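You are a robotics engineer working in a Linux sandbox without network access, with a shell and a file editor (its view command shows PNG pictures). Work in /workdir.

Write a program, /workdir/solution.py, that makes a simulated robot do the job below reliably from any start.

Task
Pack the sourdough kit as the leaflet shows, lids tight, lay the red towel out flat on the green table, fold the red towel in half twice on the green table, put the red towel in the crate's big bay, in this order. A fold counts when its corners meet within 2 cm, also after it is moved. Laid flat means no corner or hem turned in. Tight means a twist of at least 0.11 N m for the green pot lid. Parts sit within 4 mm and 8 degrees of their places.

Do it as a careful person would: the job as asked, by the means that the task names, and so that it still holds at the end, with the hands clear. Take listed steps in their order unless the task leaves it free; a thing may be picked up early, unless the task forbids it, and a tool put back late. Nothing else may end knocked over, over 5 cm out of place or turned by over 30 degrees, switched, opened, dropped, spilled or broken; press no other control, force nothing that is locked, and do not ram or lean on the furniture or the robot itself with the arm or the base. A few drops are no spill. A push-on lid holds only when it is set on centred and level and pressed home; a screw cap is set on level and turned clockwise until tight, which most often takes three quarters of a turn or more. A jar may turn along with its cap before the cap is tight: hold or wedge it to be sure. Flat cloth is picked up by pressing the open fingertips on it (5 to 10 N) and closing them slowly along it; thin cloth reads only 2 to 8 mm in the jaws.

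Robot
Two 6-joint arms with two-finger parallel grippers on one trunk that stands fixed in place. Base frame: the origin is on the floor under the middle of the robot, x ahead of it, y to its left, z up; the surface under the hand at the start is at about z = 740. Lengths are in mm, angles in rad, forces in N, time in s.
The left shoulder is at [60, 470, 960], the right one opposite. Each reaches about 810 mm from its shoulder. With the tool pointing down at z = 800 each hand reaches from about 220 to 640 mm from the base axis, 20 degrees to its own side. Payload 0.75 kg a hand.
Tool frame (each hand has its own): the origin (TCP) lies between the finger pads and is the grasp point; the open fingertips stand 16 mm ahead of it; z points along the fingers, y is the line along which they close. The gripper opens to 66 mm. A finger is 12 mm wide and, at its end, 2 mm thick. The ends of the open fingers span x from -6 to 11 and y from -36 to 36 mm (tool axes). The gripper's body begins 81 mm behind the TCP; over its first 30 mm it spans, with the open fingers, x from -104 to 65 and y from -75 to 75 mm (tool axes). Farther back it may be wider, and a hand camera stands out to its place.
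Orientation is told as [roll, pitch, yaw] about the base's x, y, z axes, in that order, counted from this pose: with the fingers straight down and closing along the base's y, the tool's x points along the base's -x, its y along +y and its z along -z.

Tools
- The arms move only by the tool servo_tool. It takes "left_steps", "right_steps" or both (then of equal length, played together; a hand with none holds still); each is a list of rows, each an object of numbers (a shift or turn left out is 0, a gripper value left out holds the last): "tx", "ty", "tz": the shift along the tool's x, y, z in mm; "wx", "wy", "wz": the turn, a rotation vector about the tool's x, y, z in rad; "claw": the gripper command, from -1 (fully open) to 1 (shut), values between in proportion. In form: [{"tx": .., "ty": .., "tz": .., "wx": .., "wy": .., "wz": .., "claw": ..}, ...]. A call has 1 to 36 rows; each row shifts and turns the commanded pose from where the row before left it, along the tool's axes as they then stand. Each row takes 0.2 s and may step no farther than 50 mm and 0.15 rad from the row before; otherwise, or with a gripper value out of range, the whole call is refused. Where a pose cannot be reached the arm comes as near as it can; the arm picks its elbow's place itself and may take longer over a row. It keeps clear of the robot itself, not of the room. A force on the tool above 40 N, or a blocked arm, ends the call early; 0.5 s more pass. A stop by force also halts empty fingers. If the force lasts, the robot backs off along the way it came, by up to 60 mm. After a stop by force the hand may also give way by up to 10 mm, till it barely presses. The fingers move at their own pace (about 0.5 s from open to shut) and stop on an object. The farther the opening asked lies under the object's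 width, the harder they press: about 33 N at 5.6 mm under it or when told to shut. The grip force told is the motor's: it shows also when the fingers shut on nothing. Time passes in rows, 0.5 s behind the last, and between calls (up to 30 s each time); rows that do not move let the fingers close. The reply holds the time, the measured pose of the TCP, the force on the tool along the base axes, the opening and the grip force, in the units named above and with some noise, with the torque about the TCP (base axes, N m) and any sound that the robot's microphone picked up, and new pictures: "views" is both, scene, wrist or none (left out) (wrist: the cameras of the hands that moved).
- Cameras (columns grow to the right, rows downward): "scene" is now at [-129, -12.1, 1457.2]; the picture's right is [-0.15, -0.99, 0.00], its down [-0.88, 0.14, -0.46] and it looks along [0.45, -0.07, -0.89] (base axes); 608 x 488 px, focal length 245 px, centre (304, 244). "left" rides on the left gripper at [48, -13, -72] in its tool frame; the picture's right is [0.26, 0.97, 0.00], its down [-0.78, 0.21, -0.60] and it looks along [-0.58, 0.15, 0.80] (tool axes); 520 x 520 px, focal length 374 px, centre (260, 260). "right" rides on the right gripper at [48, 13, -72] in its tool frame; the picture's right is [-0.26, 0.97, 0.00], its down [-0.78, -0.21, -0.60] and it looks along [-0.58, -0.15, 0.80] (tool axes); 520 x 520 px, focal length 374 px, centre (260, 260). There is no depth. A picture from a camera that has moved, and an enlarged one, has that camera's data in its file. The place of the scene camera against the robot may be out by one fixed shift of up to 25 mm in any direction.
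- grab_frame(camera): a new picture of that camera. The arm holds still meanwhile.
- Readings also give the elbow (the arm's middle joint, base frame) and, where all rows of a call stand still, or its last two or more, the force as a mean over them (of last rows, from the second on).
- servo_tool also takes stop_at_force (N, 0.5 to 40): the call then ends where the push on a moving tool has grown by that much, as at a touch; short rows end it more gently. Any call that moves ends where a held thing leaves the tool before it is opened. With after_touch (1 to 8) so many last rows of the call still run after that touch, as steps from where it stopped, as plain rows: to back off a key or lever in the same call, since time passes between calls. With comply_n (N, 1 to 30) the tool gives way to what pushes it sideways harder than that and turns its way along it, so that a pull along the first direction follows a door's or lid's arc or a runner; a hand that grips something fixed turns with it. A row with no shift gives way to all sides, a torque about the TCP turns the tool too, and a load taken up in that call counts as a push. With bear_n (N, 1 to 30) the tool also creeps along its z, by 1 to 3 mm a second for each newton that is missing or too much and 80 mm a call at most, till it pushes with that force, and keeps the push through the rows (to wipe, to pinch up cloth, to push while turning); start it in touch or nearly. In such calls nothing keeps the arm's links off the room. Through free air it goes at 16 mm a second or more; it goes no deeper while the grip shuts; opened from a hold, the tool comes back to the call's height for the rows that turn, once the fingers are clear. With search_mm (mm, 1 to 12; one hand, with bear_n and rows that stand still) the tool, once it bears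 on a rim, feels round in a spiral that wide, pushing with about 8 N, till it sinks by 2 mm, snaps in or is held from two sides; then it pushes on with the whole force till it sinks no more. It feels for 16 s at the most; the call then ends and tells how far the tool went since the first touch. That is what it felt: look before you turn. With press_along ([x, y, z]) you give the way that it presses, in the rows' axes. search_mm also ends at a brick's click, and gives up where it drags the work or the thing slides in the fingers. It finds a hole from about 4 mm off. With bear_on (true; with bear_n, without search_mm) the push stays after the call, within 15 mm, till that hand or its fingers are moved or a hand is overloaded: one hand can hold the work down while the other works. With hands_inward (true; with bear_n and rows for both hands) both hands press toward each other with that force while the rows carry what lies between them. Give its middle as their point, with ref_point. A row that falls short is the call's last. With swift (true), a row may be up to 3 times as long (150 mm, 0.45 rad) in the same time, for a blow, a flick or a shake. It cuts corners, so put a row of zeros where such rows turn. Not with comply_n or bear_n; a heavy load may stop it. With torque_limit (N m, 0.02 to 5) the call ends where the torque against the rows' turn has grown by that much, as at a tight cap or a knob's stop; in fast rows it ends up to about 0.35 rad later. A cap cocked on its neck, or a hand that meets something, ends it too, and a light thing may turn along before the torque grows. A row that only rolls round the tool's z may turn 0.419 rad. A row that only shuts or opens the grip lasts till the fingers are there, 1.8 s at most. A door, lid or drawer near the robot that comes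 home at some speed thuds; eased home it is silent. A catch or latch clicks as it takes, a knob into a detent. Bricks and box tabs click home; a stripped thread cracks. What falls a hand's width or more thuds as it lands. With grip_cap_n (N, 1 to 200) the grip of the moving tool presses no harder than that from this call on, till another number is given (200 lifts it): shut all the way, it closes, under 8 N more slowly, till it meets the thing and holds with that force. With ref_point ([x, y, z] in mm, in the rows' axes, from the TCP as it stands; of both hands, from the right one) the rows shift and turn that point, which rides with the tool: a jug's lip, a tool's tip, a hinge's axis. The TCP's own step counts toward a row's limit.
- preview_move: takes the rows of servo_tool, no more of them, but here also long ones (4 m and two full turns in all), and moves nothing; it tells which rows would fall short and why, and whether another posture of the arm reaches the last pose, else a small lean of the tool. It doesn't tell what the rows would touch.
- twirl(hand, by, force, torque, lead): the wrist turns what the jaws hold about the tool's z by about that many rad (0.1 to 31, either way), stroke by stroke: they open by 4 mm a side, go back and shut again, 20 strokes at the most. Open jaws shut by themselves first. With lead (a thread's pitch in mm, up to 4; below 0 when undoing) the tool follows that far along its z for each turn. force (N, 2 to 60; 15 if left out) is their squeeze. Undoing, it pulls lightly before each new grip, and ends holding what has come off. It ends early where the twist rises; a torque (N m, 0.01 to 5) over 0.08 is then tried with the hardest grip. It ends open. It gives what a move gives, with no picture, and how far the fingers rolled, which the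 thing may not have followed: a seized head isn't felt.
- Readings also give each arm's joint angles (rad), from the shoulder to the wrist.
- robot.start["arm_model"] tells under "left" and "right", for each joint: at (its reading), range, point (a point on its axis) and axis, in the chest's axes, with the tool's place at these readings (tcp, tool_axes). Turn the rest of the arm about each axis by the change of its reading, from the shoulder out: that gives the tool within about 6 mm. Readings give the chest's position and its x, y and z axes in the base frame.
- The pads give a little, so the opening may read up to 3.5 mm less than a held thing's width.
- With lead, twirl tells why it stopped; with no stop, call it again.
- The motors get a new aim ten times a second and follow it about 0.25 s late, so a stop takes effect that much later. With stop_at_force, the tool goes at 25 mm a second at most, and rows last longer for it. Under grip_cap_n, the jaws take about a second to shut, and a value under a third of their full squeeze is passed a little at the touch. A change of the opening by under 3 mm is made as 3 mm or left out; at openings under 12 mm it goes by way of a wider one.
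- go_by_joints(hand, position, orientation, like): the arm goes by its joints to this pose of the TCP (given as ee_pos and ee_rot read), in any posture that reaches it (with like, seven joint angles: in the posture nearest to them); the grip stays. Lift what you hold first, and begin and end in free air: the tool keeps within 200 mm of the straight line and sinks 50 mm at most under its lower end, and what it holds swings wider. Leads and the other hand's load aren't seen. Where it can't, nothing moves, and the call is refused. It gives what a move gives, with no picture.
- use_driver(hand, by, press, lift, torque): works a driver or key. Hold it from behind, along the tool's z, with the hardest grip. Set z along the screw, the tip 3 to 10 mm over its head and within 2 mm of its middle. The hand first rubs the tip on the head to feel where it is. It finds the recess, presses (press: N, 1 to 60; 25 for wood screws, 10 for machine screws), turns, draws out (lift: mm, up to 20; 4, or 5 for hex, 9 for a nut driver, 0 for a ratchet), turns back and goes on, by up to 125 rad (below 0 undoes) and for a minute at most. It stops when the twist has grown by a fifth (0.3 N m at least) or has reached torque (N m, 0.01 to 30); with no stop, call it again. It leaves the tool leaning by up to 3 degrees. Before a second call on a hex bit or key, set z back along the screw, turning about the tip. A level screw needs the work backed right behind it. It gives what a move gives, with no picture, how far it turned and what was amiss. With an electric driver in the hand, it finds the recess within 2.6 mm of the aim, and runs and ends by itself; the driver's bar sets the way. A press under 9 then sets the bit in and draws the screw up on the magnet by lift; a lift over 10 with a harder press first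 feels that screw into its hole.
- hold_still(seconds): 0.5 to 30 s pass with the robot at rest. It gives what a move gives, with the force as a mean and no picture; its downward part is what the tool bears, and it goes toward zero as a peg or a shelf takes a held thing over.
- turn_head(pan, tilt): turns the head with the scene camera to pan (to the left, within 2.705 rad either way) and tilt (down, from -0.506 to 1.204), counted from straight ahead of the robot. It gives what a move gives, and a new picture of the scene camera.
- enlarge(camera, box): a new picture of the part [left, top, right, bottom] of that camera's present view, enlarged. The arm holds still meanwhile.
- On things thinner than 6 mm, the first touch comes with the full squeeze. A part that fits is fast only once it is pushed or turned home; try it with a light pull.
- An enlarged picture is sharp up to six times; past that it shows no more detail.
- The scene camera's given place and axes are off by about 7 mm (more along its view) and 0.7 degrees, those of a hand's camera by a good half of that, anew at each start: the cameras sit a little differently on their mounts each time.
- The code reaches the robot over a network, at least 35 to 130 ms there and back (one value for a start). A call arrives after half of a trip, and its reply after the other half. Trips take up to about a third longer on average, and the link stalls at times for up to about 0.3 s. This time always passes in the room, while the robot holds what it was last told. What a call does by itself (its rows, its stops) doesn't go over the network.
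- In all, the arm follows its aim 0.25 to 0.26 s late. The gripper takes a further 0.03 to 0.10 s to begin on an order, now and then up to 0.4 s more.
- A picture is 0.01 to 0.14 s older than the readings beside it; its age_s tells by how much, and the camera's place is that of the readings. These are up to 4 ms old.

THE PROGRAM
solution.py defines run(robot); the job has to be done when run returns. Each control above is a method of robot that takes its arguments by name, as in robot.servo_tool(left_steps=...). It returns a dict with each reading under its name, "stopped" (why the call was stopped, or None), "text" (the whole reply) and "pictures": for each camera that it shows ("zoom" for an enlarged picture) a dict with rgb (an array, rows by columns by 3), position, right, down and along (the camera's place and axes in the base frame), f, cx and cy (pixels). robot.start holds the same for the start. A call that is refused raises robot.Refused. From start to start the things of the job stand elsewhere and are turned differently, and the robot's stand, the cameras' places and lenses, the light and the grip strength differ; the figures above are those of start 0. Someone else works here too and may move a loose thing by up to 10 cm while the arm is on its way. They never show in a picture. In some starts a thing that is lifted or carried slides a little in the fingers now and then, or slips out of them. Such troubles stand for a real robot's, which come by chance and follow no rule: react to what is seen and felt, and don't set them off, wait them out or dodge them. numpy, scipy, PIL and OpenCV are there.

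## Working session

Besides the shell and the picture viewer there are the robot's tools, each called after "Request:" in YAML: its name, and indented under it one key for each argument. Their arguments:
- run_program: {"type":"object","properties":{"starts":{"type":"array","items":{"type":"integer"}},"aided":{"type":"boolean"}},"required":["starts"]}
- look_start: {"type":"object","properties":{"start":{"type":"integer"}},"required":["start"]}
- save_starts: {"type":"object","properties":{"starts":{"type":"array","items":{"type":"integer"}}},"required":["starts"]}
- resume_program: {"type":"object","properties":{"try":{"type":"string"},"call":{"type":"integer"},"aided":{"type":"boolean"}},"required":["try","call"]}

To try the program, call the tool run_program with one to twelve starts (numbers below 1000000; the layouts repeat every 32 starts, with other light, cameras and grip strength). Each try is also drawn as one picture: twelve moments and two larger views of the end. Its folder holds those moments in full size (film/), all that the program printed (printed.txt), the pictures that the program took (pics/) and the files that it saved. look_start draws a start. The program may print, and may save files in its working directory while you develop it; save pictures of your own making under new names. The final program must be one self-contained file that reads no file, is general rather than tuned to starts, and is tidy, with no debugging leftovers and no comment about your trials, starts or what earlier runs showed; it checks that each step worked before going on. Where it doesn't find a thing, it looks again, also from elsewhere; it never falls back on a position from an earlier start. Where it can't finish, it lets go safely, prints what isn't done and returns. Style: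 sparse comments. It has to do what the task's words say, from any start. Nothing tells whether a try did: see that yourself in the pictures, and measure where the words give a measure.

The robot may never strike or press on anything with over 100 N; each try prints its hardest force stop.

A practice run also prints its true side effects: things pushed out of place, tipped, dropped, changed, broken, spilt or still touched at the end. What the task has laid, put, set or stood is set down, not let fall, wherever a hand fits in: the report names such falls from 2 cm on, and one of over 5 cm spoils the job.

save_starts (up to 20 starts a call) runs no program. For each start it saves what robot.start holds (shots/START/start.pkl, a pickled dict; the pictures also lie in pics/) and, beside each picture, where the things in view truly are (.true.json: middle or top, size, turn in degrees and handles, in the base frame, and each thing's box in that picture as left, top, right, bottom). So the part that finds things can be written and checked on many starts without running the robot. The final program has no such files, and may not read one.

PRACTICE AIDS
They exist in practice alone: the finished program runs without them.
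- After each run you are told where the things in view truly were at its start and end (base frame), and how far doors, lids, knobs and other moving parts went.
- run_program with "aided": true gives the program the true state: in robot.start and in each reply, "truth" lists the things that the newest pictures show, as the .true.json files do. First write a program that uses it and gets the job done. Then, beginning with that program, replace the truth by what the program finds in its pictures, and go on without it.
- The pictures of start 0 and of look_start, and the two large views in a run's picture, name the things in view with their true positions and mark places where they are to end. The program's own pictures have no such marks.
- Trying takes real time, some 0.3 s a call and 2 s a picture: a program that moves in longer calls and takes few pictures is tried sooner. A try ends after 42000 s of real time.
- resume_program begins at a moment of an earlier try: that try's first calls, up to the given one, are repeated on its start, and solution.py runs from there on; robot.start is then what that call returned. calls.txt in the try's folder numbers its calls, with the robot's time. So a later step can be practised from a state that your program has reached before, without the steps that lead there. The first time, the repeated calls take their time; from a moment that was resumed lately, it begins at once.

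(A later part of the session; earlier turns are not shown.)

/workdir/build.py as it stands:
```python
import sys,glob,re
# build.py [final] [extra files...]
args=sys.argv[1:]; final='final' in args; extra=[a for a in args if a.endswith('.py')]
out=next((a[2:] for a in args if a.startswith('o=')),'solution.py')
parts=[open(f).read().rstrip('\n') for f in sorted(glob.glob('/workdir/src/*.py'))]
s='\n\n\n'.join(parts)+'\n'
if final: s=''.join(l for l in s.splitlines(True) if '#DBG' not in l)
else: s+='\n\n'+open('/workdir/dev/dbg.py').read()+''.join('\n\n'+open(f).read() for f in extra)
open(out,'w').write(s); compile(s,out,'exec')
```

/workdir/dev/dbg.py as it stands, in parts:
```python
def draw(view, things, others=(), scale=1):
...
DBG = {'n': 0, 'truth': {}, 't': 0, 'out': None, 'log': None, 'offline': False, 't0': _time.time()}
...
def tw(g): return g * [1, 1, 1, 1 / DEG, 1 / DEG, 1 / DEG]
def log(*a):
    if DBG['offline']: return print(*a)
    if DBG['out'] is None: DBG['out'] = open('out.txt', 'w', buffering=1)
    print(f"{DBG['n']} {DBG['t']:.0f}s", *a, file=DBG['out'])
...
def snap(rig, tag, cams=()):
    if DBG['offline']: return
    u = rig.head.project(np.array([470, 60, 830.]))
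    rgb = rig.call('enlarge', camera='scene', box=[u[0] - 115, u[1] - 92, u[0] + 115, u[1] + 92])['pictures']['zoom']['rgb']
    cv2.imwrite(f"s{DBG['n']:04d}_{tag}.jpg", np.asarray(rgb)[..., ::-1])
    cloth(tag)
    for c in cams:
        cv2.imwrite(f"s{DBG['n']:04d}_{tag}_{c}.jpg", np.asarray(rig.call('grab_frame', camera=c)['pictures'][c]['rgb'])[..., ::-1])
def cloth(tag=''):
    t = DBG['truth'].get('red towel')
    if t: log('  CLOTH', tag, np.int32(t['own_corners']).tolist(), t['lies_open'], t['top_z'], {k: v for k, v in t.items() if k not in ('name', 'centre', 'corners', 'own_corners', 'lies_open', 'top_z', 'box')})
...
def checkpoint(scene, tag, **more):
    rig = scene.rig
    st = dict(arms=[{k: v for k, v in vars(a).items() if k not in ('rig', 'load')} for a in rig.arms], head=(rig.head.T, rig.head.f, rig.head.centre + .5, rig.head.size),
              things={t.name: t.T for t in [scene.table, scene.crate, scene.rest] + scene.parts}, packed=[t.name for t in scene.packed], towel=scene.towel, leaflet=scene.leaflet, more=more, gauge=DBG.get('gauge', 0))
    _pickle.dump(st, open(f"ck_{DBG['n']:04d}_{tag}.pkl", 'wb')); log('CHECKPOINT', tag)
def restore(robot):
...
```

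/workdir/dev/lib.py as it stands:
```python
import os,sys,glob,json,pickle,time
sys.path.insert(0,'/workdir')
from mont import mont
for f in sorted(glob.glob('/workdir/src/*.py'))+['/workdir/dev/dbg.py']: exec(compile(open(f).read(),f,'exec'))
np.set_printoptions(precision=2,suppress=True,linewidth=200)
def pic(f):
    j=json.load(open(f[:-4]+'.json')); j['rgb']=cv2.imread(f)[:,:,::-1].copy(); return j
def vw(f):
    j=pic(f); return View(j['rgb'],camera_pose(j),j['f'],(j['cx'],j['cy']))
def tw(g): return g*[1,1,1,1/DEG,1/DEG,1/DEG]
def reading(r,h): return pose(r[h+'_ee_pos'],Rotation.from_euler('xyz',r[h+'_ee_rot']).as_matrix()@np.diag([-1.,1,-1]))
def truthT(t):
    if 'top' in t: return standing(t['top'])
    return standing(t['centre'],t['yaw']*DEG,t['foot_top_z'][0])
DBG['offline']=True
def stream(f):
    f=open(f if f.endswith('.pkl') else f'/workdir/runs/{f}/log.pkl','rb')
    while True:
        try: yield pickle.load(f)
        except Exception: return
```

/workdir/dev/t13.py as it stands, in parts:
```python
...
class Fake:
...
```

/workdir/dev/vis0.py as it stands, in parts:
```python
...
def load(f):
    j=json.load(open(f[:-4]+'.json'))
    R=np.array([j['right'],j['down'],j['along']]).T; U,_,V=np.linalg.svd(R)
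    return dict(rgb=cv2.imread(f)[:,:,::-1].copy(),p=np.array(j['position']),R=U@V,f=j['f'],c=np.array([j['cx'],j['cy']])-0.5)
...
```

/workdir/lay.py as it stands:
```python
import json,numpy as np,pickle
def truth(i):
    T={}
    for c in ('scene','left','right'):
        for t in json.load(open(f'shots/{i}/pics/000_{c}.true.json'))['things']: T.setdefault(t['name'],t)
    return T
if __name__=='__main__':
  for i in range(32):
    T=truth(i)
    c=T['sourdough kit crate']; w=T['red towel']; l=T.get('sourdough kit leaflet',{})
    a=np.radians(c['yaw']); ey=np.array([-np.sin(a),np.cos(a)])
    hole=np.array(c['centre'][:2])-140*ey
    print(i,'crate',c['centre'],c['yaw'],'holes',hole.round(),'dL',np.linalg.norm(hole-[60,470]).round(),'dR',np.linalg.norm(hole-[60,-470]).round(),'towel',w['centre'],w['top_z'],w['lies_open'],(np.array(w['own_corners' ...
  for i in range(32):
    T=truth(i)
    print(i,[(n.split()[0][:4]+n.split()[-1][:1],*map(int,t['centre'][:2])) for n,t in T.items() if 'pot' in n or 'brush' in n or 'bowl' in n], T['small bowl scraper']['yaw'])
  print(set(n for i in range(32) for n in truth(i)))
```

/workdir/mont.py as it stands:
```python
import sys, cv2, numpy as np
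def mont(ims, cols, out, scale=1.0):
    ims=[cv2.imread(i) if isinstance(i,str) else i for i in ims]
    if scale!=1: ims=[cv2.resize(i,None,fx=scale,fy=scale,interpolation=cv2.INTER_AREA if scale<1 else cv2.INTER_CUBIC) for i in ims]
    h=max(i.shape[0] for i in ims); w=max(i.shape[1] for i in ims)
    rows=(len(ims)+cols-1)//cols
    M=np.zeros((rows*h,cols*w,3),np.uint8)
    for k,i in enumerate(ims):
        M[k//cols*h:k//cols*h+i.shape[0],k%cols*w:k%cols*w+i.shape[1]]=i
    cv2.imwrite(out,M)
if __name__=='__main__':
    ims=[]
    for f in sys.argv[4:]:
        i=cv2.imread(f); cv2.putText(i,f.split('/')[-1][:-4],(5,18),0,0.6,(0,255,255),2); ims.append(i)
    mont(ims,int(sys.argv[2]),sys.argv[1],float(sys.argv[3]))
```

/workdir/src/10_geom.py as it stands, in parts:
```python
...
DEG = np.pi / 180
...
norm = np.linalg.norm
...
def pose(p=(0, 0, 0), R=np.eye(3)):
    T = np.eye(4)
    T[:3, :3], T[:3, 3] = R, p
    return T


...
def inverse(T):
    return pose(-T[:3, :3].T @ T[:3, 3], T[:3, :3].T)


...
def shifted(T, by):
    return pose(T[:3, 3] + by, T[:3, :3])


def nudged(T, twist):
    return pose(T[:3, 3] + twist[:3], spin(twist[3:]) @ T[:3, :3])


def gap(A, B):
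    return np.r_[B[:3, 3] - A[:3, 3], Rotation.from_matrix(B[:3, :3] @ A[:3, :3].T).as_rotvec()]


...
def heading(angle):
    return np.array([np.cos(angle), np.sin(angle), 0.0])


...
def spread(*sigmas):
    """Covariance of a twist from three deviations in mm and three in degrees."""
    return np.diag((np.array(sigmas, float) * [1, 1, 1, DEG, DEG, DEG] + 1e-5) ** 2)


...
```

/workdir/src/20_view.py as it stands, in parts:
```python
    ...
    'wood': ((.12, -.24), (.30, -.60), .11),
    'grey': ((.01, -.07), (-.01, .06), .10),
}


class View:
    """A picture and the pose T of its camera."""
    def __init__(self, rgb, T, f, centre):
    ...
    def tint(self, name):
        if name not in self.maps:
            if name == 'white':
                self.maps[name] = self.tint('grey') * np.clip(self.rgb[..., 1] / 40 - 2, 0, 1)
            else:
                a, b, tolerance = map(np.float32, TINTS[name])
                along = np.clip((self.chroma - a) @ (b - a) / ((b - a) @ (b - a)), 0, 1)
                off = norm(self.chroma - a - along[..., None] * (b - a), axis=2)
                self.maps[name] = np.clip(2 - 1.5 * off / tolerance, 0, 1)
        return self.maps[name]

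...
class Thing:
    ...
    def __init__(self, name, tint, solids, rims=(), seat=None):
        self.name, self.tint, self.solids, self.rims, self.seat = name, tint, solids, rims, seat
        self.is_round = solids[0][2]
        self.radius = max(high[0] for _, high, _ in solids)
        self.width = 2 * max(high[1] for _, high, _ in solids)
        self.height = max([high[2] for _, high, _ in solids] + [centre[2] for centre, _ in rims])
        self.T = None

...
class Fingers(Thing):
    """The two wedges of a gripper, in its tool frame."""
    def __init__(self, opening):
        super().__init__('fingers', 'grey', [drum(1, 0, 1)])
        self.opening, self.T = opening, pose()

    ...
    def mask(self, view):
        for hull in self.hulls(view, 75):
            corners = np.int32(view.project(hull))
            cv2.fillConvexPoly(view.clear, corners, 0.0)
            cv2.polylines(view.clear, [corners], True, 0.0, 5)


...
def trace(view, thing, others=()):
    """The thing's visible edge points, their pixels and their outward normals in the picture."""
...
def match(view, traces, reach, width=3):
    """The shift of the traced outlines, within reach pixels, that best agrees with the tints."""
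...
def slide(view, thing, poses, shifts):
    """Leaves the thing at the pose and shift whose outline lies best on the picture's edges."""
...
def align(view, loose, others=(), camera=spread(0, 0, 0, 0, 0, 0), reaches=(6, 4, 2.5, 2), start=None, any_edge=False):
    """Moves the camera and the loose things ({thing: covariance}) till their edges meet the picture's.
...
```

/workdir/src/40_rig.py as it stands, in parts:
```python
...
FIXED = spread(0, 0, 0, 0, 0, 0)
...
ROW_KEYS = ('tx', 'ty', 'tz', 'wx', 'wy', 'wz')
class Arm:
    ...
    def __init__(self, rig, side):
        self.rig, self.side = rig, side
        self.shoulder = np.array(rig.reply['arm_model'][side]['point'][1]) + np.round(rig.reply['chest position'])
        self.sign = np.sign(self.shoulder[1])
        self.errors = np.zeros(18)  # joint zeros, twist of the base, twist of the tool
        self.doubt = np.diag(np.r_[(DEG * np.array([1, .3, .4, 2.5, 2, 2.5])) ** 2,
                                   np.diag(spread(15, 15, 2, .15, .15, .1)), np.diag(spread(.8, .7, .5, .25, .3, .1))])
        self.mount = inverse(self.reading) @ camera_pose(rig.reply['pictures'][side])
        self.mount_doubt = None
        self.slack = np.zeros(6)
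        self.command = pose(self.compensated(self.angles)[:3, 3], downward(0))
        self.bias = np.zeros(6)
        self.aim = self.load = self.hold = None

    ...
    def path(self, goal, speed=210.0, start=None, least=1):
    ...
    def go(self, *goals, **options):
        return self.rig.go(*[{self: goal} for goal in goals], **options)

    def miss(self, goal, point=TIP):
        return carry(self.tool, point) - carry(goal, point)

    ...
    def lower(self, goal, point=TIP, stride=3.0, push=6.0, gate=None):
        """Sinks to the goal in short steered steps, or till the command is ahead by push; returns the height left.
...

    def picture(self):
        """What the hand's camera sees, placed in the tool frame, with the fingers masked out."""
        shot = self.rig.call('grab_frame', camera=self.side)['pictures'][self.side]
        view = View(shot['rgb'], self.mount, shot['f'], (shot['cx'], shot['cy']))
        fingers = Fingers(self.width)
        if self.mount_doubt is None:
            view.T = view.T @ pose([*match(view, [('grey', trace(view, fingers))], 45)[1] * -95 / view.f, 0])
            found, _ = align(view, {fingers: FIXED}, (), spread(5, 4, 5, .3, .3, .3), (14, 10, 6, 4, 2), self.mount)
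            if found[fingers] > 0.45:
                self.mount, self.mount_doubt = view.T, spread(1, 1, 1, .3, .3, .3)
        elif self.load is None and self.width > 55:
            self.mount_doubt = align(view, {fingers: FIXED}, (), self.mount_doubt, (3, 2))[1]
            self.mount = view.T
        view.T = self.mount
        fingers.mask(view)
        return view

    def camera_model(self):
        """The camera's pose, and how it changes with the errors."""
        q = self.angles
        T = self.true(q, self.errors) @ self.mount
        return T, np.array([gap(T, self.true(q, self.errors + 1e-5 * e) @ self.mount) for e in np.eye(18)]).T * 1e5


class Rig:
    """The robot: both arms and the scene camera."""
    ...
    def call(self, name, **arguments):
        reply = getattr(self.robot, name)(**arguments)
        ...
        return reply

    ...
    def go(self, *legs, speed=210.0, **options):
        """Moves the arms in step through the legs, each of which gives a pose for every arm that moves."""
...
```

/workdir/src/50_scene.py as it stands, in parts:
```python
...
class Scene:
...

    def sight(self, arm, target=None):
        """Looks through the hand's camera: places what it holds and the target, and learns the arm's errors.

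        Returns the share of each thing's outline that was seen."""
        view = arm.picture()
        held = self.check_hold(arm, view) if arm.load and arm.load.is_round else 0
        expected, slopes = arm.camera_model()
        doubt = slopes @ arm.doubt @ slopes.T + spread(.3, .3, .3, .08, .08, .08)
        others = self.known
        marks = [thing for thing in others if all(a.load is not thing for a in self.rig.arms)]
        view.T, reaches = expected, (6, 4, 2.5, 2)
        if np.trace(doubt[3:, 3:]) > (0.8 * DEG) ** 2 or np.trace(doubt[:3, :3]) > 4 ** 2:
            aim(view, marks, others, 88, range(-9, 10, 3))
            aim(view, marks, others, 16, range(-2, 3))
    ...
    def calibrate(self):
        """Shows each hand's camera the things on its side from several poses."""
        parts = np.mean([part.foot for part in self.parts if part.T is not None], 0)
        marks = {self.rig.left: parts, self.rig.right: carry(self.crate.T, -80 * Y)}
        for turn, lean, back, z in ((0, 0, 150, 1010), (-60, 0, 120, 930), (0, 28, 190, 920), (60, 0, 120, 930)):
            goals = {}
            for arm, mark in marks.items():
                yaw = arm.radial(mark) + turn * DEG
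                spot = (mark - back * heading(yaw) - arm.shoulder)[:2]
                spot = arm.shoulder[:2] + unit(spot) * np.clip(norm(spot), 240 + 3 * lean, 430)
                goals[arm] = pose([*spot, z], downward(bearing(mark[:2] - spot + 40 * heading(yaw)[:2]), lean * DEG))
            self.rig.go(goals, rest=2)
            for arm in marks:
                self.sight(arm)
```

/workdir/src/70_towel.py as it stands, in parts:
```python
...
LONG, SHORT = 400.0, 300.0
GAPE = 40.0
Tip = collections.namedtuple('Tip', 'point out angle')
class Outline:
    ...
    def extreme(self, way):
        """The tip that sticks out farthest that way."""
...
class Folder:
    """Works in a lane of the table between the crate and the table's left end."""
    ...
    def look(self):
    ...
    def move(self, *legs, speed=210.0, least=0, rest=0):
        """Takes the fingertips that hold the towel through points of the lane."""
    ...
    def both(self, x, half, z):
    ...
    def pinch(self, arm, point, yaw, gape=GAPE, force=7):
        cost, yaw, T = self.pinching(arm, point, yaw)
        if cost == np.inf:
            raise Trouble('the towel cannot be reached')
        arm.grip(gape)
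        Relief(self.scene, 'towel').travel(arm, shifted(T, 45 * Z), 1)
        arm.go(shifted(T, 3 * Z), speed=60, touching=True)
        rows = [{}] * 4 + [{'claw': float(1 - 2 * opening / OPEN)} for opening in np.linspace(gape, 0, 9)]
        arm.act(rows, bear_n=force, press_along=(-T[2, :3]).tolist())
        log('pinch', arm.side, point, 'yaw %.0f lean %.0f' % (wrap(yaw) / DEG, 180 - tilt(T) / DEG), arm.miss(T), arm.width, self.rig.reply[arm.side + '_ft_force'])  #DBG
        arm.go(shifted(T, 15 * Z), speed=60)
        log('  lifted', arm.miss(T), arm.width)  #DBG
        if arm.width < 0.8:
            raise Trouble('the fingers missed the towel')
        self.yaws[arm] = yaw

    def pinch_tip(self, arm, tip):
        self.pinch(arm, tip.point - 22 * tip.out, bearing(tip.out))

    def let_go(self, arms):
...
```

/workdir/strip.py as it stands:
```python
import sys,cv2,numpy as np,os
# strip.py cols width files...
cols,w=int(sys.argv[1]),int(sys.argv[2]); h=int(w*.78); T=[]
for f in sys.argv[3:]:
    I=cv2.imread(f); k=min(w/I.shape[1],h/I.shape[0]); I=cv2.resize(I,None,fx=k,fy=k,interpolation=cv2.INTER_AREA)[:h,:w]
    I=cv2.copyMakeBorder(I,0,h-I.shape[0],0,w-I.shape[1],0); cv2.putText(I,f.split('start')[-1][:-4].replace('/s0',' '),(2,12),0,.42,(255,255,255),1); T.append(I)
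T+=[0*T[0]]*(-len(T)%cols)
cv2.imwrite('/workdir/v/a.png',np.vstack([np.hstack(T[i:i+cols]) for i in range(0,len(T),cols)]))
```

View /workdir/v/a.png

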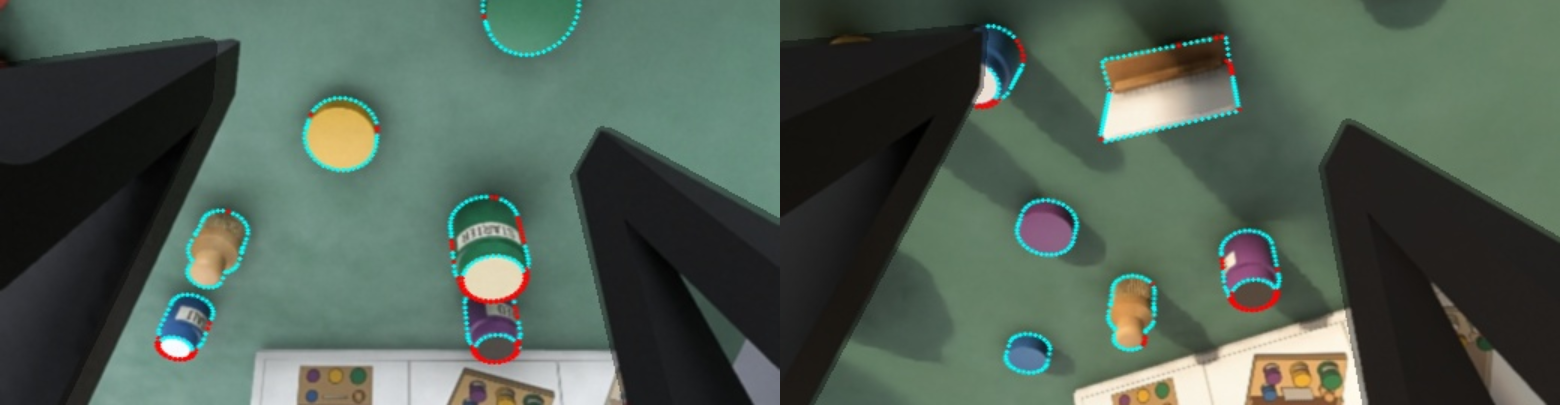

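```bash
cd /workdir && python3 - <<'E'
def sub(f,a,b,n=1):
    s=open(f).read(); assert a in s,(f,a); open(f,'w').write(s.replace(a,b,n))
sub('src/20_view.py',"""            else:
                a, b, tolerance""","""            elif name == 'dark':
                green = self.rgb[..., 1]
                self.maps[name] = np.clip(3.5 - 5 * green / np.percentile(green, 75), 0, 1)
                self.maps[name] = np.maximum(self.maps[name], self.tint('grey') - self.tint('white'))
            else:
                a, b, tolerance""")
sub('src/20_view.py',"super().__init__('fingers', 'grey'","super().__init__('fingers', 'dark'")
sub('src/40_rig.py',"""            view.T = view.T @ pose([*match(view, [('grey', trace(view, fingers))], 45)[1] * -95 / view.f, 0])
            found, _ = align(view, {fingers: FIXED}, (), spread(5, 4, 5, .3, .3, .3), (14, 10, 6, 4, 2), self.mount)
            if found[fingers] > 0.45:
                self.mount, self.mount_doubt = view.T, spread(1, 1, 1, .3, .3, .3)
""","""            self.find_mount(view, fingers)
""")
sub('src/40_rig.py',"""    def camera_model(self):""","""    def find_mount(self, view, fingers):
        fits = []
        for depth in (0, -4, 4, -8, 8):
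            view.T = self.mount @ pose(depth * Z)
            view.T = view.T @ pose([*match(view, [('dark', trace(view, fingers))], 45)[1] * -95 / view.f, 0])
            found, _ = align(view, {fingers: FIXED}, (), spread(5, 4, 5, .3, .3, .3), (9, 6, 4, 2, 2), self.mount)
            fits.append((found[fingers], view.T))
        found, mount = max(fits, key=first)
        log('  mount', self.side, np.round([f for f, _ in fits], 2).tolist(), tw(gap(self.mount, mount)))  #DBG
        if found > 0.55:
            self.mount, self.mount_doubt = mount, spread(1, 1, 1, .3, .3, .3)

    def camera_model(self):""")
E
cat > dev/t18.py <<'E'
exec(open('/workdir/dev/t13.py').read().split("if __name__")[0])
for d in sorted(glob.glob('runs/014_start*')):
    i=int(d.split('start')[1])
    for side in ('left','right'):
      for f in [f for f in sorted(glob.glob(f'{d}/pics/*_{side}.png')) if '/000_' not in f][:2]:
        rig=Rig(Fake(i)); a=getattr(rig,side); j=pic(f)
        print(i,end=''); a.find_mount(View(j['rgb'],a.mount,j['f'],(j['cx'],j['cy'])),Fingers(65.9))
E
python3 dev/t18.py
```

```text
0  mount left [0.95, 0.95, 0.95, 0.95, 0.95] [-0.48 -2.95  2.19 -0.09 -0.3   0.24]
0  mount left [0.91, 0.91, 0.91, 0.91, 0.91] [-0.58 -2.96  2.04 -0.07 -0.21  0.22]
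0  mount right [0.51, 0.51, 0.51, 0.51, 0.37] [ 3.54 -3.03  0.27  0.14 -0.07 -0.06]
0  mount right [0.66, 0.66, 0.66, 0.47, 0.66] [ 3.47 -3.08  0.18  0.12  0.01 -0.1 ]
10  mount left [0.95, 0.95, 0.95, 0.95, 0.95] [ 0.86 -5.66 -2.09  0.07 -0.1  -0.12]
10  mount left [0.84, 0.84, 0.84, 0.84, 0.84] [ 0.9  -5.68 -2.07  0.08 -0.12 -0.14]
10  mount right [0.47, 0.47, 0.47, 0.47, 0.47] [-6.57  3.91  0.35  0.02  0.13 -0.11]
10  mount right [0.68, 0.68, 0.68, 0.68, 0.68] [-6.67  3.16  1.74  0.12  0.06 -0.41]
11  mount left [0.7, 0.7, 0.7, 0.7, 0.7] [ 5.17 -1.1  -3.96  0.22  0.12 -0.48]
11  mount left [0.93, 0.93, 0.68, 0.93, 0.93] [ 5.27 -1.26 -3.8   0.18  0.02 -0.54]
11  mount right [0.39, 0.33, 0.59, 0.31, 0.39] [-1.86 -4.8   2.97  0.32  0.01 -0.36]
11  mount right [0.31, 0.32, 0.53, 0.33, 0.44] [-1.87 -4.78  3.01  0.32  0.03 -0.35]
15  mount left [0.74, 0.74, 0.74, 0.74, 0.74] [ 0.97  1.23 -2.58  0.07 -0.06 -0.08]
15  mount left [0.59, 0.59, 0.59, 0.59, 0.59] [ 0.92  1.13 -2.63  0.07 -0.07 -0.16]
15  mount right [0.73, 0.74, 0.55, 0.73, 0.55] [ 2.94  2.06 -1.29  0.1   0.12 -0.27]
15  mount right [0.7, 0.7, 0.7, 0.7, 0.7] [ 3.12  2.11 -1.28  0.1   0.   -0.21]
22  mount left [0.95, 0.95, 0.95, 0.95, 0.95] [-4.   -5.12  1.05  0.26 -0.2  -0.14]
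22  mount left [0.95, 0.95, 0.95, 0.95, 0.95] [-3.97 -5.11  1.05  0.26 -0.2  -0.13]
22  mount right [0.45, 0.45, 0.45, 0.45, 0.45] [-3.79 -1.88  2.02  0.02  0.15  0.01]
22  mount right [0.59, 0.56, 0.59, 0.56, 0.59] [-3.76 -2.18  1.65  0.04  0.17 -0.25]
25  mount left [0.89, 0.89, 0.89, 0.69, 0.89] [-1.13  3.63  0.76 -0.1  -0.07 -0.39]
25  mount left [0.89, 0.89, 0.89, 0.89, 0.89] [-1.06  3.77  0.82 -0.04 -0.1  -0.37]
25  mount right [0.47, 0.47, 0.47, 0.47, 0.47] [-4.98  1.67  3.2   0.    0.12 -0.05]
25  mount right [0.56, 0.56, 0.56, 0.34, 0.56] [-5.71  1.5   3.45 -0.15  0.14  0.44]
3  mount left [0.5, 0.5, 0.5, 0.39, 0.59] [-5.81 -0.52  5.55 -0.05 -0.01  0.08]
3  mount left [0.43, 0.43, 0.43, 0.55, 0.55] [-5.76 -0.43  5.57 -0.04  0.02  0.17]
3  mount right [0.47, 0.47, 0.47, 0.47, 0.47] [ 1.3  -1.35 -0.06 -0.13 -0.17  0.09]
3  mount right [0.36, 0.36, 0.36, 0.36, 0.36] [ 1.58 -1.01 -0.74 -0.11 -0.11  0.07]
8  mount left [0.93, 0.93, 0.93, 0.93, 0.41] [-0.79 -5.06 -8.04 -0.04  0.09 -0.17]
8  mount left [0.93, 0.93, 0.52, 0.93, 0.81] [-0.7  -5.   -8.   -0.02  0.08 -0.15]
8  mount right [0.34, 0.29, 0.33, 0.3, 0.33] [-2.28 -0.23  1.47 -0.21  0.03  0.38]
8  mount right [0.24, 0.2, 0.24, 0.2, 0.2] [-0.49 -1.02  0.23  0.01 -0.02  0.02]
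```

```bash
cd /workdir && cat > dev/t18.py <<'E'
exec(open('/workdir/dev/t13.py').read().split("if __name__")[0])
T=[]
for d in sorted(glob.glob('runs/014_start*')):
    i=int(d.split('start')[1])
    for side in ('left','right'):
        fs=sorted(glob.glob(f'{d}/pics/*_{side}.png'))[1:5]
        rig=Rig(Fake(i)); a=getattr(rig,side); j=pic(fs[0]); rgb=np.max([pic(f)['rgb'] for f in fs],0)
        print(i,end=''); a.find_mount(View(rgb,a.mount,j['f'],(j['cx'],j['cy'])),Fingers(65.9))
print(list(stream('014_start0'))[11][2].keys())
E
python3 dev/t18.py
```

```text
0  mount left [0.95, 0.95, 0.95, 0.73, 0.95] [-0.49 -2.98  2.25 -0.09 -0.31  0.24]
0  mount right [0.93, 0.93, 0.93, 0.93, 0.93] [ 3.53 -2.95  0.19  0.18 -0.05 -0.05]
10  mount left [0.95, 0.95, 0.95, 0.95, 0.95] [ 0.84 -5.67 -2.08  0.08 -0.09 -0.13]
10  mount right [0.66, 0.61, 0.66, 0.62, 0.66] [-6.7   3.23  1.82  0.15  0.05 -0.37]
11  mount left [0.77, 0.77, 0.56, 0.77, 0.77] [ 5.36 -1.   -3.78  0.22 -0.01 -0.41]
11  mount right [0.33, 0.33, 0.73, 0.32, 0.45] [-1.84 -4.86  2.89  0.3   0.04 -0.36]
15  mount left [0.8, 0.8, 0.8, 0.8, 0.8] [ 0.94  1.13 -2.53  0.07 -0.1  -0.17]
15  mount right [0.91, 0.91, 0.67, 0.91, 0.67] [ 3.01  2.11 -1.36  0.13  0.08 -0.25]
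22  mount left [0.95, 0.95, 0.95, 0.95, 0.95] [-4.02 -5.14  1.02  0.25 -0.18 -0.13]
22  mount right [0.74, 0.58, 0.74, 0.51, 0.74] [-3.83 -2.11  1.71  0.06  0.2  -0.23]
25  mount left [0.95, 0.95, 0.95, 0.95, 0.95] [-1.09  3.72  0.78 -0.06 -0.08 -0.38]
25  mount right [0.63, 0.48, 0.74, 0.42, 0.74] [-5.76  1.85  3.5  -0.03  0.16  0.55]
3  mount left [0.45, 0.47, 0.64, 0.42, 0.64] [-5.86 -0.46  5.68 -0.12  0.05  0.2 ]
3  mount right [0.74, 0.74, 0.74, 0.74, 0.74] [ 1.51 -1.14 -0.67 -0.22 -0.18  0.16]
8  mount left [0.69, 0.69, 0.69, 0.69, 0.39] [-0.7  -4.86 -8.15  0.04  0.08 -0.08]
8  mount right [0.45, 0.49, 0.45, 0.33, 0.45] [-2.37 -0.26  0.35 -0.16  0.06  0.29]
dict_keys(['stopped', 'text', 'taken', 'truth'])
```

```bash
cd /workdir && cat > dev/t19.py <<'E'
exec(open('/workdir/dev/t13.py').read().split("if __name")[0])
T=[]
for i,side in ((8,'right'),(3,'left'),(11,'right')):
        fs=sorted(glob.glob(f'runs/014_start{i}/pics/*_{side}.png'))[1:5]
        rig=Rig(Fake(i)); a=getattr(rig,side); j=pic(fs[0]); rgb=np.max([pic(f)['rgb'] for f in fs],0)
        v=View(rgb,a.mount,j['f'],(j['cx'],j['cy'])); F=Fingers(65.9); a.find_mount(v,F)
        if a.mount_doubt is not None: v.T=a.mount
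        T.append(np.vstack([draw(v,[F])[130:370],np.uint8(np.dstack([v.tint('dark')]*3)*255)[130:370]]))
cv2.imwrite('v/a.png',np.hstack(T))
E
python3 dev/t19.py >/dev/null
```

```text
(no output)
```

View /workdir/v/a.png

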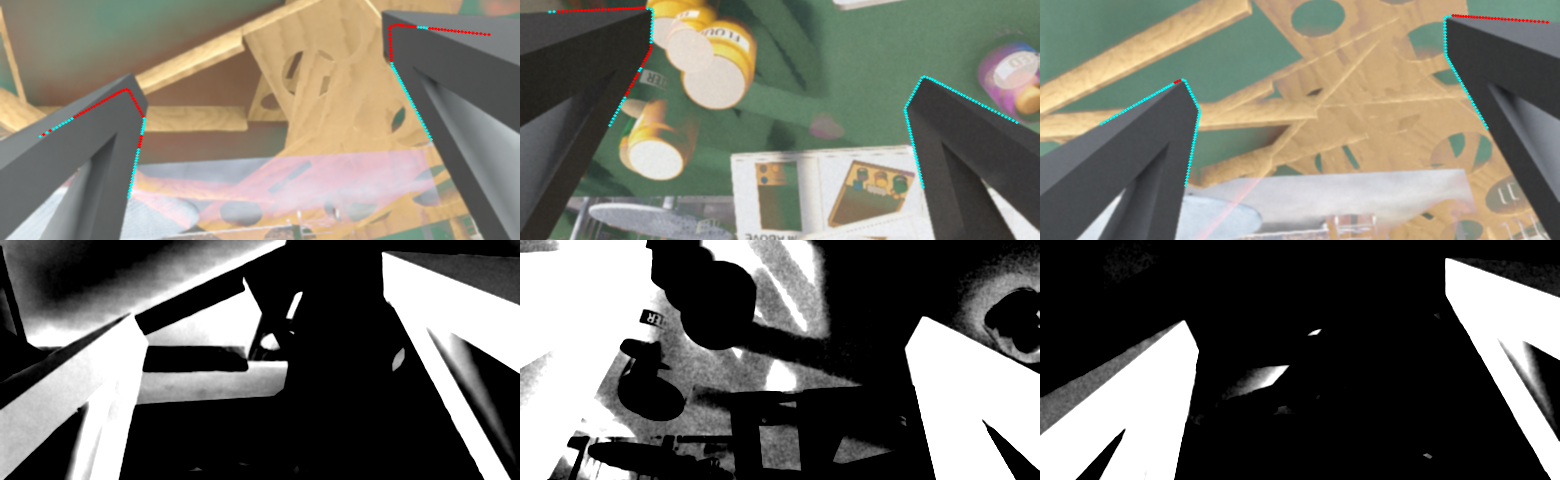

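```bash
cd /workdir && python3 - <<'E'
def sub(f,a,b,n=1):
    s=open(f).read(); assert a in s,(f,a); open(f,'w').write(s.replace(a,b,n))
sub('src/20_view.py',"""            elif name == 'dark':
                green = self.rgb[..., 1]
                self.maps[name] = np.clip(3.5 - 5 * green / np.percentile(green, 75), 0, 1)
                self.maps[name] = np.maximum(self.maps[name], self.tint('grey') - self.tint('white'))
""","")
sub('src/20_view.py',"""    'grey': ((.01, -.07), (-.01, .06), .10),
""","""    'grey': ((.01, -.07), (-.01, .06), .10),
    'dark': ((.02, -.03), (-.02, .07), .14),
""")
s=open('src/40_rig.py').read()
a=s.index("    def picture(self):"); b=s.index("    def camera_model")
s=s[:a]+'''    def picture(self):
        """What the hand's camera sees, placed in the tool frame."""
        shot = self.rig.call('grab_frame', camera=self.side)['pictures'][self.side]
        return View(shot['rgb'], self.mount, shot['f'], (shot['cx'], shot['cy']))

    def find_mount(self, views):
        """Places the camera by the open fingers, which alone are colourless in all the views."""
        colour = np.array([norm(view.chroma, axis=2) * np.sqrt(view.rgb[..., 1]) for view in views])
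        rgb = np.take_along_axis(np.array([view.rgb for view in views]), colour.argmax(0)[None, ..., None], 0)[0]
        view, fingers, fits = View(rgb, self.mount, views[0].f, views[0].centre + 0.5), Fingers(self.width), []
        view.maps['dark'] = np.min([other.tint('dark') for other in views], 0)
        for depth in (0, -4, 4, -8, 8):
            view.T = self.mount @ pose(depth * Z)
            view.T = view.T @ pose([*match(view, [('dark', trace(view, fingers))], 45)[1] * -95 / view.f, 0])
            found, _ = align(view, {fingers: FIXED}, (), spread(5, 4, 5, .3, .3, .3), (9, 6, 4, 2, 2), self.mount)
            fits.append((found[fingers], view.T))
        found, mount = max(fits, key=first)
        log('  mount', self.side, np.round([f for f, _ in fits], 2).tolist(), tw(gap(self.mount, mount)))  #DBG
        if found > 0.4:
            self.mount = mount

'''+s[b:]
s=s.replace("        self.mount_doubt = None\n","")
open('src/40_rig.py','w').write(s)
sub('src/50_scene.py',"def sight(self, arm, target=None):","def sight(self, arm, target=None, view=None):")
sub('src/50_scene.py',"        view = arm.picture()\n","        view = view or arm.picture()\n        view.T = arm.mount\n        Fingers(arm.width).mask(view)\n")
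sub('src/50_scene.py',"""            self.rig.go(goals, rest=2)
            for arm in marks:
                self.sight(arm)""","""            self.rig.go(goals, rest=2)
            stations.append((self.rig.reply, {arm: arm.picture() for arm in marks}))
        for arm in marks:
            arm.find_mount([views[arm] for _, views in stations])
        for self.rig.reply, views in stations:
            for arm, view in views.items():
                self.sight(arm, view=view)""")
sub('src/50_scene.py',"        for turn, lean, back, z in","        stations = []\n        for turn, lean, back, z in")
E
cat > dev/t18.py <<'E'
exec(open('/workdir/dev/t13.py').read().split("if __name__")[0])
for d in sorted(glob.glob('runs/014_start*')):
    i=int(d.split('start')[1])
    for side in ('left','right'):
        fs=sorted(glob.glob(f'{d}/pics/*_{side}.png'))[1:5]
        rig=Rig(Fake(i)); a=getattr(rig,side)
        print(i,end=''); a.find_mount([vw(f) for f in fs])
E
python3 dev/t18.py
```

```text
0  mount left [0.84, 0.84, 0.84, 0.84, 0.76] [-0.53 -2.85  2.19 -0.07 -0.24  0.3 ]
0  mount right [0.91, 0.93, 0.91, 0.92, 0.43] [ 3.44 -2.98  0.29  0.16 -0.01 -0.07]
10  mount left [0.33, 0.36, 0.41, 0.29, 0.45] [-0.18 -2.74  9.22 -0.01 -0.08  0.15]
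10  mount right [0.93, 0.93, 0.93, 0.93, 0.93] [-6.61  3.06  1.69  0.08  0.06 -0.46]
11  mount left [0.72, 0.7, 0.7, 0.7, 0.7] [ 4.5   0.04 -1.31  0.06  0.07 -0.1 ]
11  mount right [0.86, 0.86, 0.86, 0.64, 0.86] [-1.93 -4.66  3.08  0.31  0.07 -0.25]
15  mount left [0.48, 0.49, 0.52, 0.49, 0.53] [-1.31  4.26  4.91 -0.24 -0.16  0.56]
15  mount right [0.74, 0.74, 0.74, 0.73, 0.62] [ 3.01  2.1  -1.31  0.11  0.11 -0.25]
22  mount left [0.72, 0.49, 0.72, 0.49, 0.52] [-4.03 -5.2   0.82  0.21 -0.01 -0.1 ]
22  mount right [0.92, 0.92, 0.92, 0.93, 0.92] [-3.75 -1.93  1.51  0.14  0.23 -0.2 ]
25  mount left [0.55, 0.36, 0.56, 0.36, 0.55] [-0.96  4.06  0.67 -0.01  0.02 -0.14]
25  mount right [0.93, 0.93, 0.93, 0.93, 0.93] [-5.59  1.74  3.3  -0.07  0.09  0.5 ]
3  mount left [0.82, 0.57, 0.82, 0.57, 0.82] [-5.83 -0.59  5.87 -0.13  0.01  0.12]
3  mount right [0.78, 0.78, 0.78, 0.78, 0.73] [ 1.38 -0.93 -0.57 -0.13 -0.13  0.24]
8  mount left [0.76, 0.76, 0.41, 0.77, 0.42] [-0.52 -4.86 -7.97 -0.04  0.05 -0.01]
8  mount right [0.66, 0.66, 0.66, 0.66, 0.62] [-2.5  -0.32 -0.86  0.07 -0.07 -0.04]
```

```bash
cd /workdir && python3 - <<'E'
def sub(f,a,b,n=1):
    s=open(f).read(); assert a in s,(f,a); open(f,'w').write(s.replace(a,b,n))
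sub('src/20_view.py',"""    'dark': ((.02, -.03), (-.02, .07), .14),
""","")
sub('src/20_view.py',"super().__init__('fingers', 'dark'","super().__init__('fingers', 'grey'")
s=open('src/40_rig.py').read()
a=s.index("    def find_mount"); b=s.index("    def camera_model")
s=s[:a]+'''    def find_mount(self, views):
        """Places the camera by the outline of the open fingers, against the brightest of all the backgrounds."""
        view = View(np.max([view.rgb for view in views], 0), self.mount, views[0].f, views[0].centre + 0.5)
        fingers = Fingers(self.width)
        slide(view, fingers, [pose()], np.array(list(itertools.product(range(-12, 13), repeat=3))))
        view.T, fingers.T = inverse(fingers.T) @ view.T, pose()
        found = None  #DBG
        found = \\
        align(view, {fingers: FIXED}, (), spread(5, 4, 5, .3, .3, .3), (4, 3, 2, 2), self.mount, any_edge=True)
        log('  mount', self.side, '%.2f' % found[0][fingers], tw(gap(self.mount, view.T)))  #DBG
        self.mount = view.T

'''.replace("        found = None  #DBG\n        found = \\\n","").replace("'%.2f' % found[0][fingers]","'%.2f' % align(view, {fingers: FIXED}, reaches=(2,), any_edge=True)[0][fingers]")+s[b:]
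open('src/40_rig.py','w').write(s)
E
python3 dev/t18.py; cat > dev/t19.py <<'E'
exec(open('/workdir/dev/t13.py').read().split("if __name__")[0])
R=[]
def log(*a): R.append(float(a[2]))
for i in range(32):
    for side in ('left','right'):
        rig=Rig(Fake(i)); a=getattr(rig,side); a.find_mount([vw(f'shots/{i}/pics/000_{side}.png')])
print(sorted(R))
E
python3 dev/t19.py
```

```text
0  mount left 0.94 [-0.52 -3.    2.22 -0.1  -0.28  0.23]
0  mount right 0.95 [ 3.52 -2.94  0.15  0.18 -0.04 -0.06]
10  mount left 0.95 [ 0.87 -5.67 -2.29  0.09 -0.06 -0.12]
10  mount right 0.94 [-6.62  3.18  1.59  0.1   0.05 -0.39]
11  mount left 0.94 [ 5.46 -1.08 -4.1   0.21 -0.   -0.41]
11  mount right 0.91 [-1.77 -4.81  2.65  0.31  0.03 -0.34]
15  mount left 0.95 [ 0.98  1.01 -2.76  0.02 -0.08 -0.21]
15  mount right 0.95 [ 3.07  2.15 -1.54  0.13  0.08 -0.24]
22  mount left 0.95 [-3.91 -5.2   0.68  0.24 -0.16 -0.13]
22  mount right 0.95 [-3.75 -2.02  1.36  0.1   0.25 -0.21]
25  mount left 0.95 [-0.97  3.77  0.43 -0.02 -0.07 -0.34]
25  mount right 0.95 [-5.57  1.96  3.28  0.01  0.07  0.57]
3  mount left 0.93 [-5.86 -0.36  5.45 -0.02  0.08  0.23]
3  mount right 0.94 [ 1.51 -1.05 -0.98 -0.18 -0.14  0.18]
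8  mount left 0.92 [-0.78 -4.78 -8.36  0.04  0.13 -0.  ]
8  mount right 0.92 [-2.41 -0.37 -1.22  0.08 -0.08 -0.1 ]
[0.46, 0.75, 0.88, 0.88, 0.89, 0.89, 0.89, 0.89, 0.9, 0.9, 0.91, 0.91, 0.91, 0.91, 0.91, 0.91, 0.91, 0.91, 0.92, 0.92, 0.92, 0.92, 0.92, 0.92, 0.92, 0.92, 0.92, 0.92, 0.92, 0.92, 0.92, 0.92, 0.93, 0.93, 0.93, 0.93, 0.93, 0.93, 0.93, 0.93, 0.93, 0.93, 0.93, 0.93, 0.93, 0.93, 0.94, 0.94, 0.94, 0.94, 0.94, 0.94, 0.94, 0.94, 0.95, 0.95, 0.95, 0.95, 0.95, 0.95, 0.95, 0.95, 0.95, 0.95]
```

```bash
cd /workdir && python3 strip.py 5 320 $(ls runs/015_start10/s0*.jpg | sed -n '3,4p;6p') $(ls runs/015_start11/s0*.jpg | sed -n '3p;5p') $(ls runs/015_start15/s0*.jpg | sed -n '3p;5p;7p') $(ls runs/015_start25/s0*.jpg | sed -n '3p;5p;8p;10p') $(ls runs/015_start10/s0*.jpg | sed -n '7p') $(ls runs/015_start8/s0*.jpg | sed -n '5p;8p')
```

```text
(no output)
```

View /workdir/v/a.png

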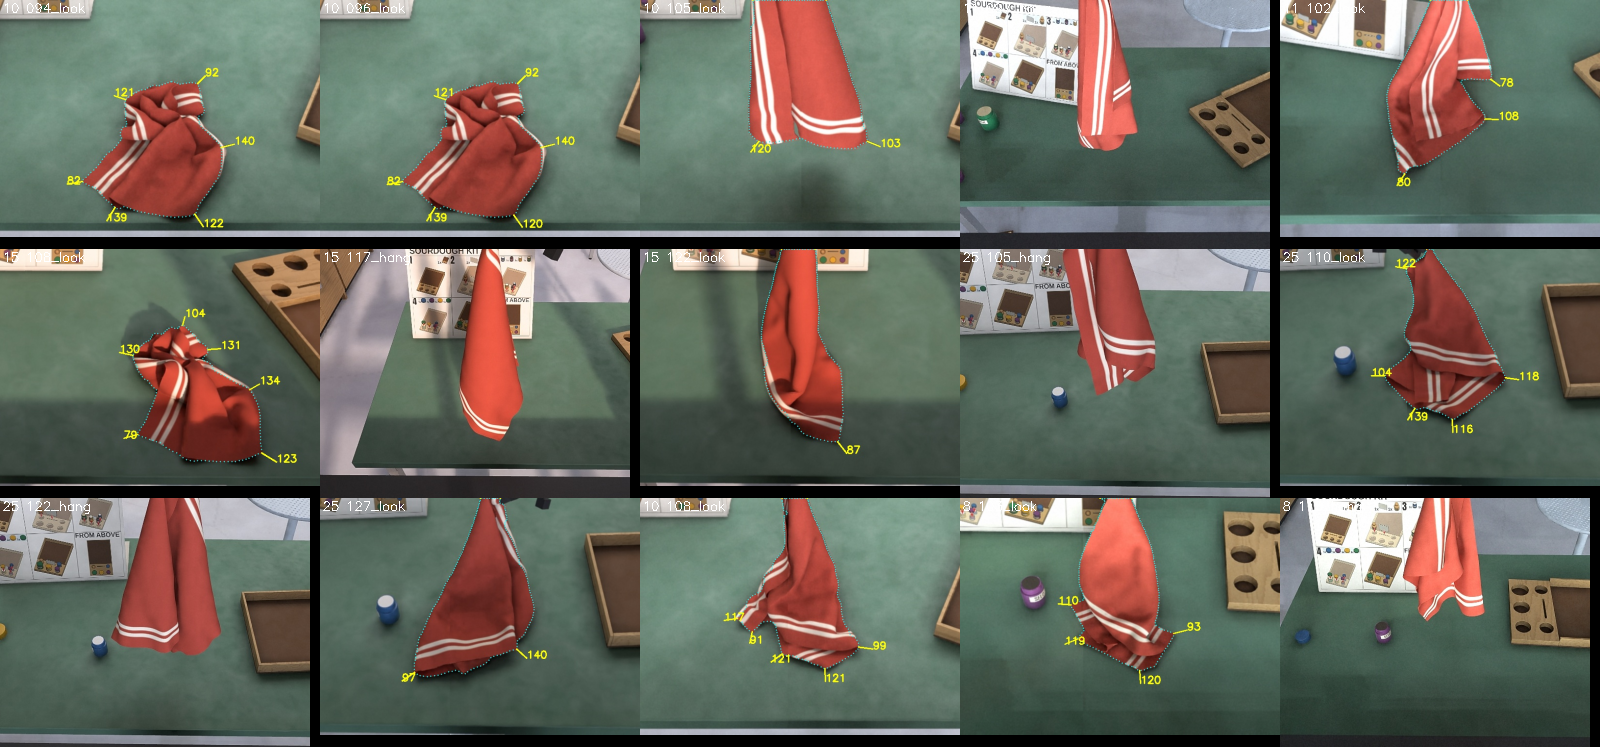

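```bash
cd /workdir && for s in 0 8 10 11 15 25; do echo == $s; grep -E "CLOTH (hang|pinch) " runs/015_start$s/out.txt | cut -c1-130; done; grep -E "look" runs/015_start22/out.txt | sed -n '7,9p' | cut -c1-200;  grep -E "moved" runs/015_start22/out.txt | sed -n '5,6p' | cut -c1-200
```

```text
== 0
89 167s   CLOTH hang [[322, 120, 942], [412, 43, 833], [326, 104, 1059], [333, 66, 1260]] 0.1 1298.0 {}
100 192s   CLOTH pinch [[302, 142, 744], [388, 63, 741], [405, 31, 745], [551, 69, 908]] 0.22 937.0 {}
106 205s   CLOTH hang [[374, 21, 1299], [313, 25, 1189], [301, 8, 905], [387, 19, 906]] 0.08 1299.0 {}
117 223s   CLOTH pinch [[591, 38, 968], [509, 8, 876], [357, -40, 765], [461, -98, 741]] 0.18 978.0 {}
== 8
98 175s   CLOTH hang [[440, 91, 952], [402, 12, 833], [392, 102, 1040], [340, 87, 1266]] 0.1 1302.0 {}
109 195s   CLOTH pinch [[502, 151, 741], [359, 27, 741], [534, 101, 741], [561, 84, 937]] 0.21 968.0 {}
115 208s   CLOTH hang [[380, 74, 949], [386, 13, 1154], [324, 30, 1150], [402, 54, 955]] 0.1 1313.0 {}
126 230s   CLOTH pinch [[325, 28, 741], [487, 8, 750], [453, 40, 764], [386, -5, 741]] 0.22 864.0 {}
== 10
103 175s   CLOTH hang [[461, 75, 741], [524, 0, 759], [342, 39, 741], [322, 189, 741]] 0.29 811.0 {}
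== 11
97 184s   CLOTH hang [[348, 122, 947], [414, 139, 826], [332, 47, 1038], [360, 95, 1267]] 0.1 1298.0 {}
== 15
117 230s   CLOTH hang [[467, -209, 741], [547, -256, 746], [344, -270, 741], [321, -144, 741]] 0.28 805.0 {}
== 25
105 192s   CLOTH hang [[325, 92, 939], [418, 22, 873], [351, 76, 1078], [342, 96, 1248]] 0.12 1308.0 {}
116 220s   CLOTH pinch [[369, 72, 754], [378, 10, 746], [512, 71, 753], [570, 104, 876]] 0.23 938.0 {}
122 232s   CLOTH hang [[357, 27, 966], [361, -1, 1248], [377, 18, 967], [419, 59, 822]] 0.14 1285.0 {}
147 288s   CLOTH hang [[327, 96, 1105], [394, 79, 902], [344, 30, 958], [351, 90, 1206]] 0.11 1300.0 {}
140 293s   look area 0.418 [([496, -57], 102), ([466, 82], 94), ([302, 238], 49), ([292, -166], 21)]
145 301s   look area 0.446 [([467, 89], 97), ([344, 220], 126), ([301, 239], 43), ([241, -108], 82), ([253, -137], 83), ([500, -45], 83)]
159 335s   look area 0.741 [([592, 216], 121), ([415, 229], 87), ([311, -123], 102), ([597, -140], 98), ([611, 201], 119)]
136 289s   moved True [('left', array([ 0. , -7. ,  2.2]), 2.8, 15, [-11.9, 4.3, -4.3]), ('right', array([-2.4,  2.4,  2.1]), 2.2, 15, [-12.4, -6.4, -6.2])]
138 293s   moved True [('left', array([ 2.1, -1.6,  3.5]), 2.8, 0, [1.5, -0.6, 2.6]), ('right', array([-1.9,  2.6,  3.7]), 2.2, 0, [1.8, 0.9, 2.4])]
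```

```bash
cd /workdir && sed -n '134,139p' runs/015_start22/calls.txt | cut -c1-120; cat > ck.py <<'E'
# ck.py rundir call : state after that call of the try's own log
import sys,zlib,base64
exec(open('/workdir/dev/lib.py').read())
d,n=sys.argv[1],int(sys.argv[2])
f=max(f for f in glob.glob(f'runs/{d}/ck_*.pkl') if int(os.path.basename(f)[3:7])<=n); n0=int(os.path.basename(f)[3:7])
st=pickle.load(open(f,'rb'))
for name,k,r,_ in list(stream(d))[n0:n]:
    for a in st['arms']:
        rows=k.get(a['side']+'_steps',[])
        for row in rows: a['command']=a['command']@nudged(pose(),np.array([row.get(x,0) for x in ROW_KEYS],float))
        if rows and ('bear_n' in k or r['stopped']): a['command']=reading(r,a['side']); a['bias']=np.zeros(6)
open('/workdir/dev/state.py','w').write('STATE = %r\n'%base64.b64encode(zlib.compress(pickle.dumps(st))))
E
python3 ck.py 015_start22 137 && python3 - <<'E'
def sub(f,a,b,n=1):
    s=open(f).read(); assert a in s,(f,a); open(f,'w').write(s.replace(a,b,n))
sub('src/70_towel.py',"""        arm.go(shifted(T, 3 * Z), speed=60, touching=True)
""","""        arm.go(shifted(T, 10 * Z), speed=70)
        arm.lower(T, stride=5, push=5)
        log('  down', arm.miss(T))  #DBG
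""")
sub('src/70_towel.py',"tip.point - 22 * tip.out","tip.point - 28 * tip.out")
sub('src/70_towel.py',"GAPE = 40.0","GAPE = 38.0")
sub('dev/dbg.py',"    cloth(tag)\n","    rig.call('grab_frame', camera='scene'); cloth(tag)\n")
E
cat > dev/x4.py <<'E'
def run(robot):
    rig, s, _ = restore(robot)
    f = Folder(rig, s); L, R = rig.arms
    f.yaws = {arm: -arm.sign * 30 * DEG for arm in rig.arms}
    f.move(f.both(300, 210, 350), rest=3)
    snap(rig, 'diag')
    f.move(f.both(300, 210, 300), f.both(150, 210, 215), f.both(0, 210, 70), speed=130)
    o = f.look()
    tip = o.extreme(heading(-14 * DEG))
    f.let_go([R])
    f.pinch_tip(R, f.look().extreme(heading(-14 * DEG)))
    f.yaws = {arm: 0.0 for arm in rig.arms}
    f.move(f.both(100, 165, 380), f.both(-30, 170, 360), rest=3)
    snap(rig, 'stretch')
    checkpoint(s, 'edge')
    f.move(f.both(-30, 170, 330), f.both(110, 170, 250), f.both(320, 170, 15), speed=130)
    f.let_go(rig.arms)
    f.look(); snap(rig, 'end')
    checkpoint(s, 'end')
E
python3 build.py dev/state.py dev/x4.py
```

```text
134 284.4 s enlarge
135 284.6 s grab_frame
136 289.2 s servo_tool
137 289.3 s enlarge
138 293.4 s servo_tool
139 293.6 s enlarge
```

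Request:
resume_program:
  try: "015_start22"
  call: 137
  aided: true

```text
start 22: the program ran to its end; ended at 355 s after 30 calls; force stops 0; side effects: sk starter on the floor; sk starter lid on the floor; sk flour on the floor; sk flour lid on the floor; sk seed on the floor; sk seed lid on the floor; picture: runs/016_start22/film.png
truly, at the start (base frame, mm): sourdough kit crate middle [525.0, -515.0, 758.0], turned 180.0 degrees; starter pot middle [608.0, 69.0, 771.0], turned 156.0 degrees; flour pot middle [675.0, -157.0, 768.0], turned 171.0 degrees; seed pot middle [490.0, 357.0, 765.0], turned 122.0 degrees; salt pot middle [613.0, 162.0, 762.0], turned 88.0 degrees; round flour brush middle [378.0, 231.0, 768.0], turned 169.0 degrees; small bowl scraper middle [353.0, 123.0, 776.0], turned -84.0 degrees; green pot lid middle [390.0, 303.0, 747.0], turned -5.0 degrees; yellow pot lid middle [524.0, -105.0, 747.0], turned -3.0 degrees; purple pot lid middle [556.0, 274.0, 747.0], turned 161.0 degrees; blue pot lid middle [258.0, 308.0, 747.0], turned -137.0 degrees; red towel middle [388.0, -181.0, 757.0], its own corners [[448.0, -111.0, 741.0], [517.0, -213.0, 745.0], [344.0, -190.0, 741.0], [311.0, -79.0, 742.0]], 28% lying open; green table top [550.0, -170.0, 740.0], turned -90.0 degrees; crate's big bay top [525.0, -577.0, 745.0], turned 180.0 degrees; scraper rest middle [353.0, 123.0, 749.0], turned -84.0 degrees
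truly, at the end (base frame, mm):
```

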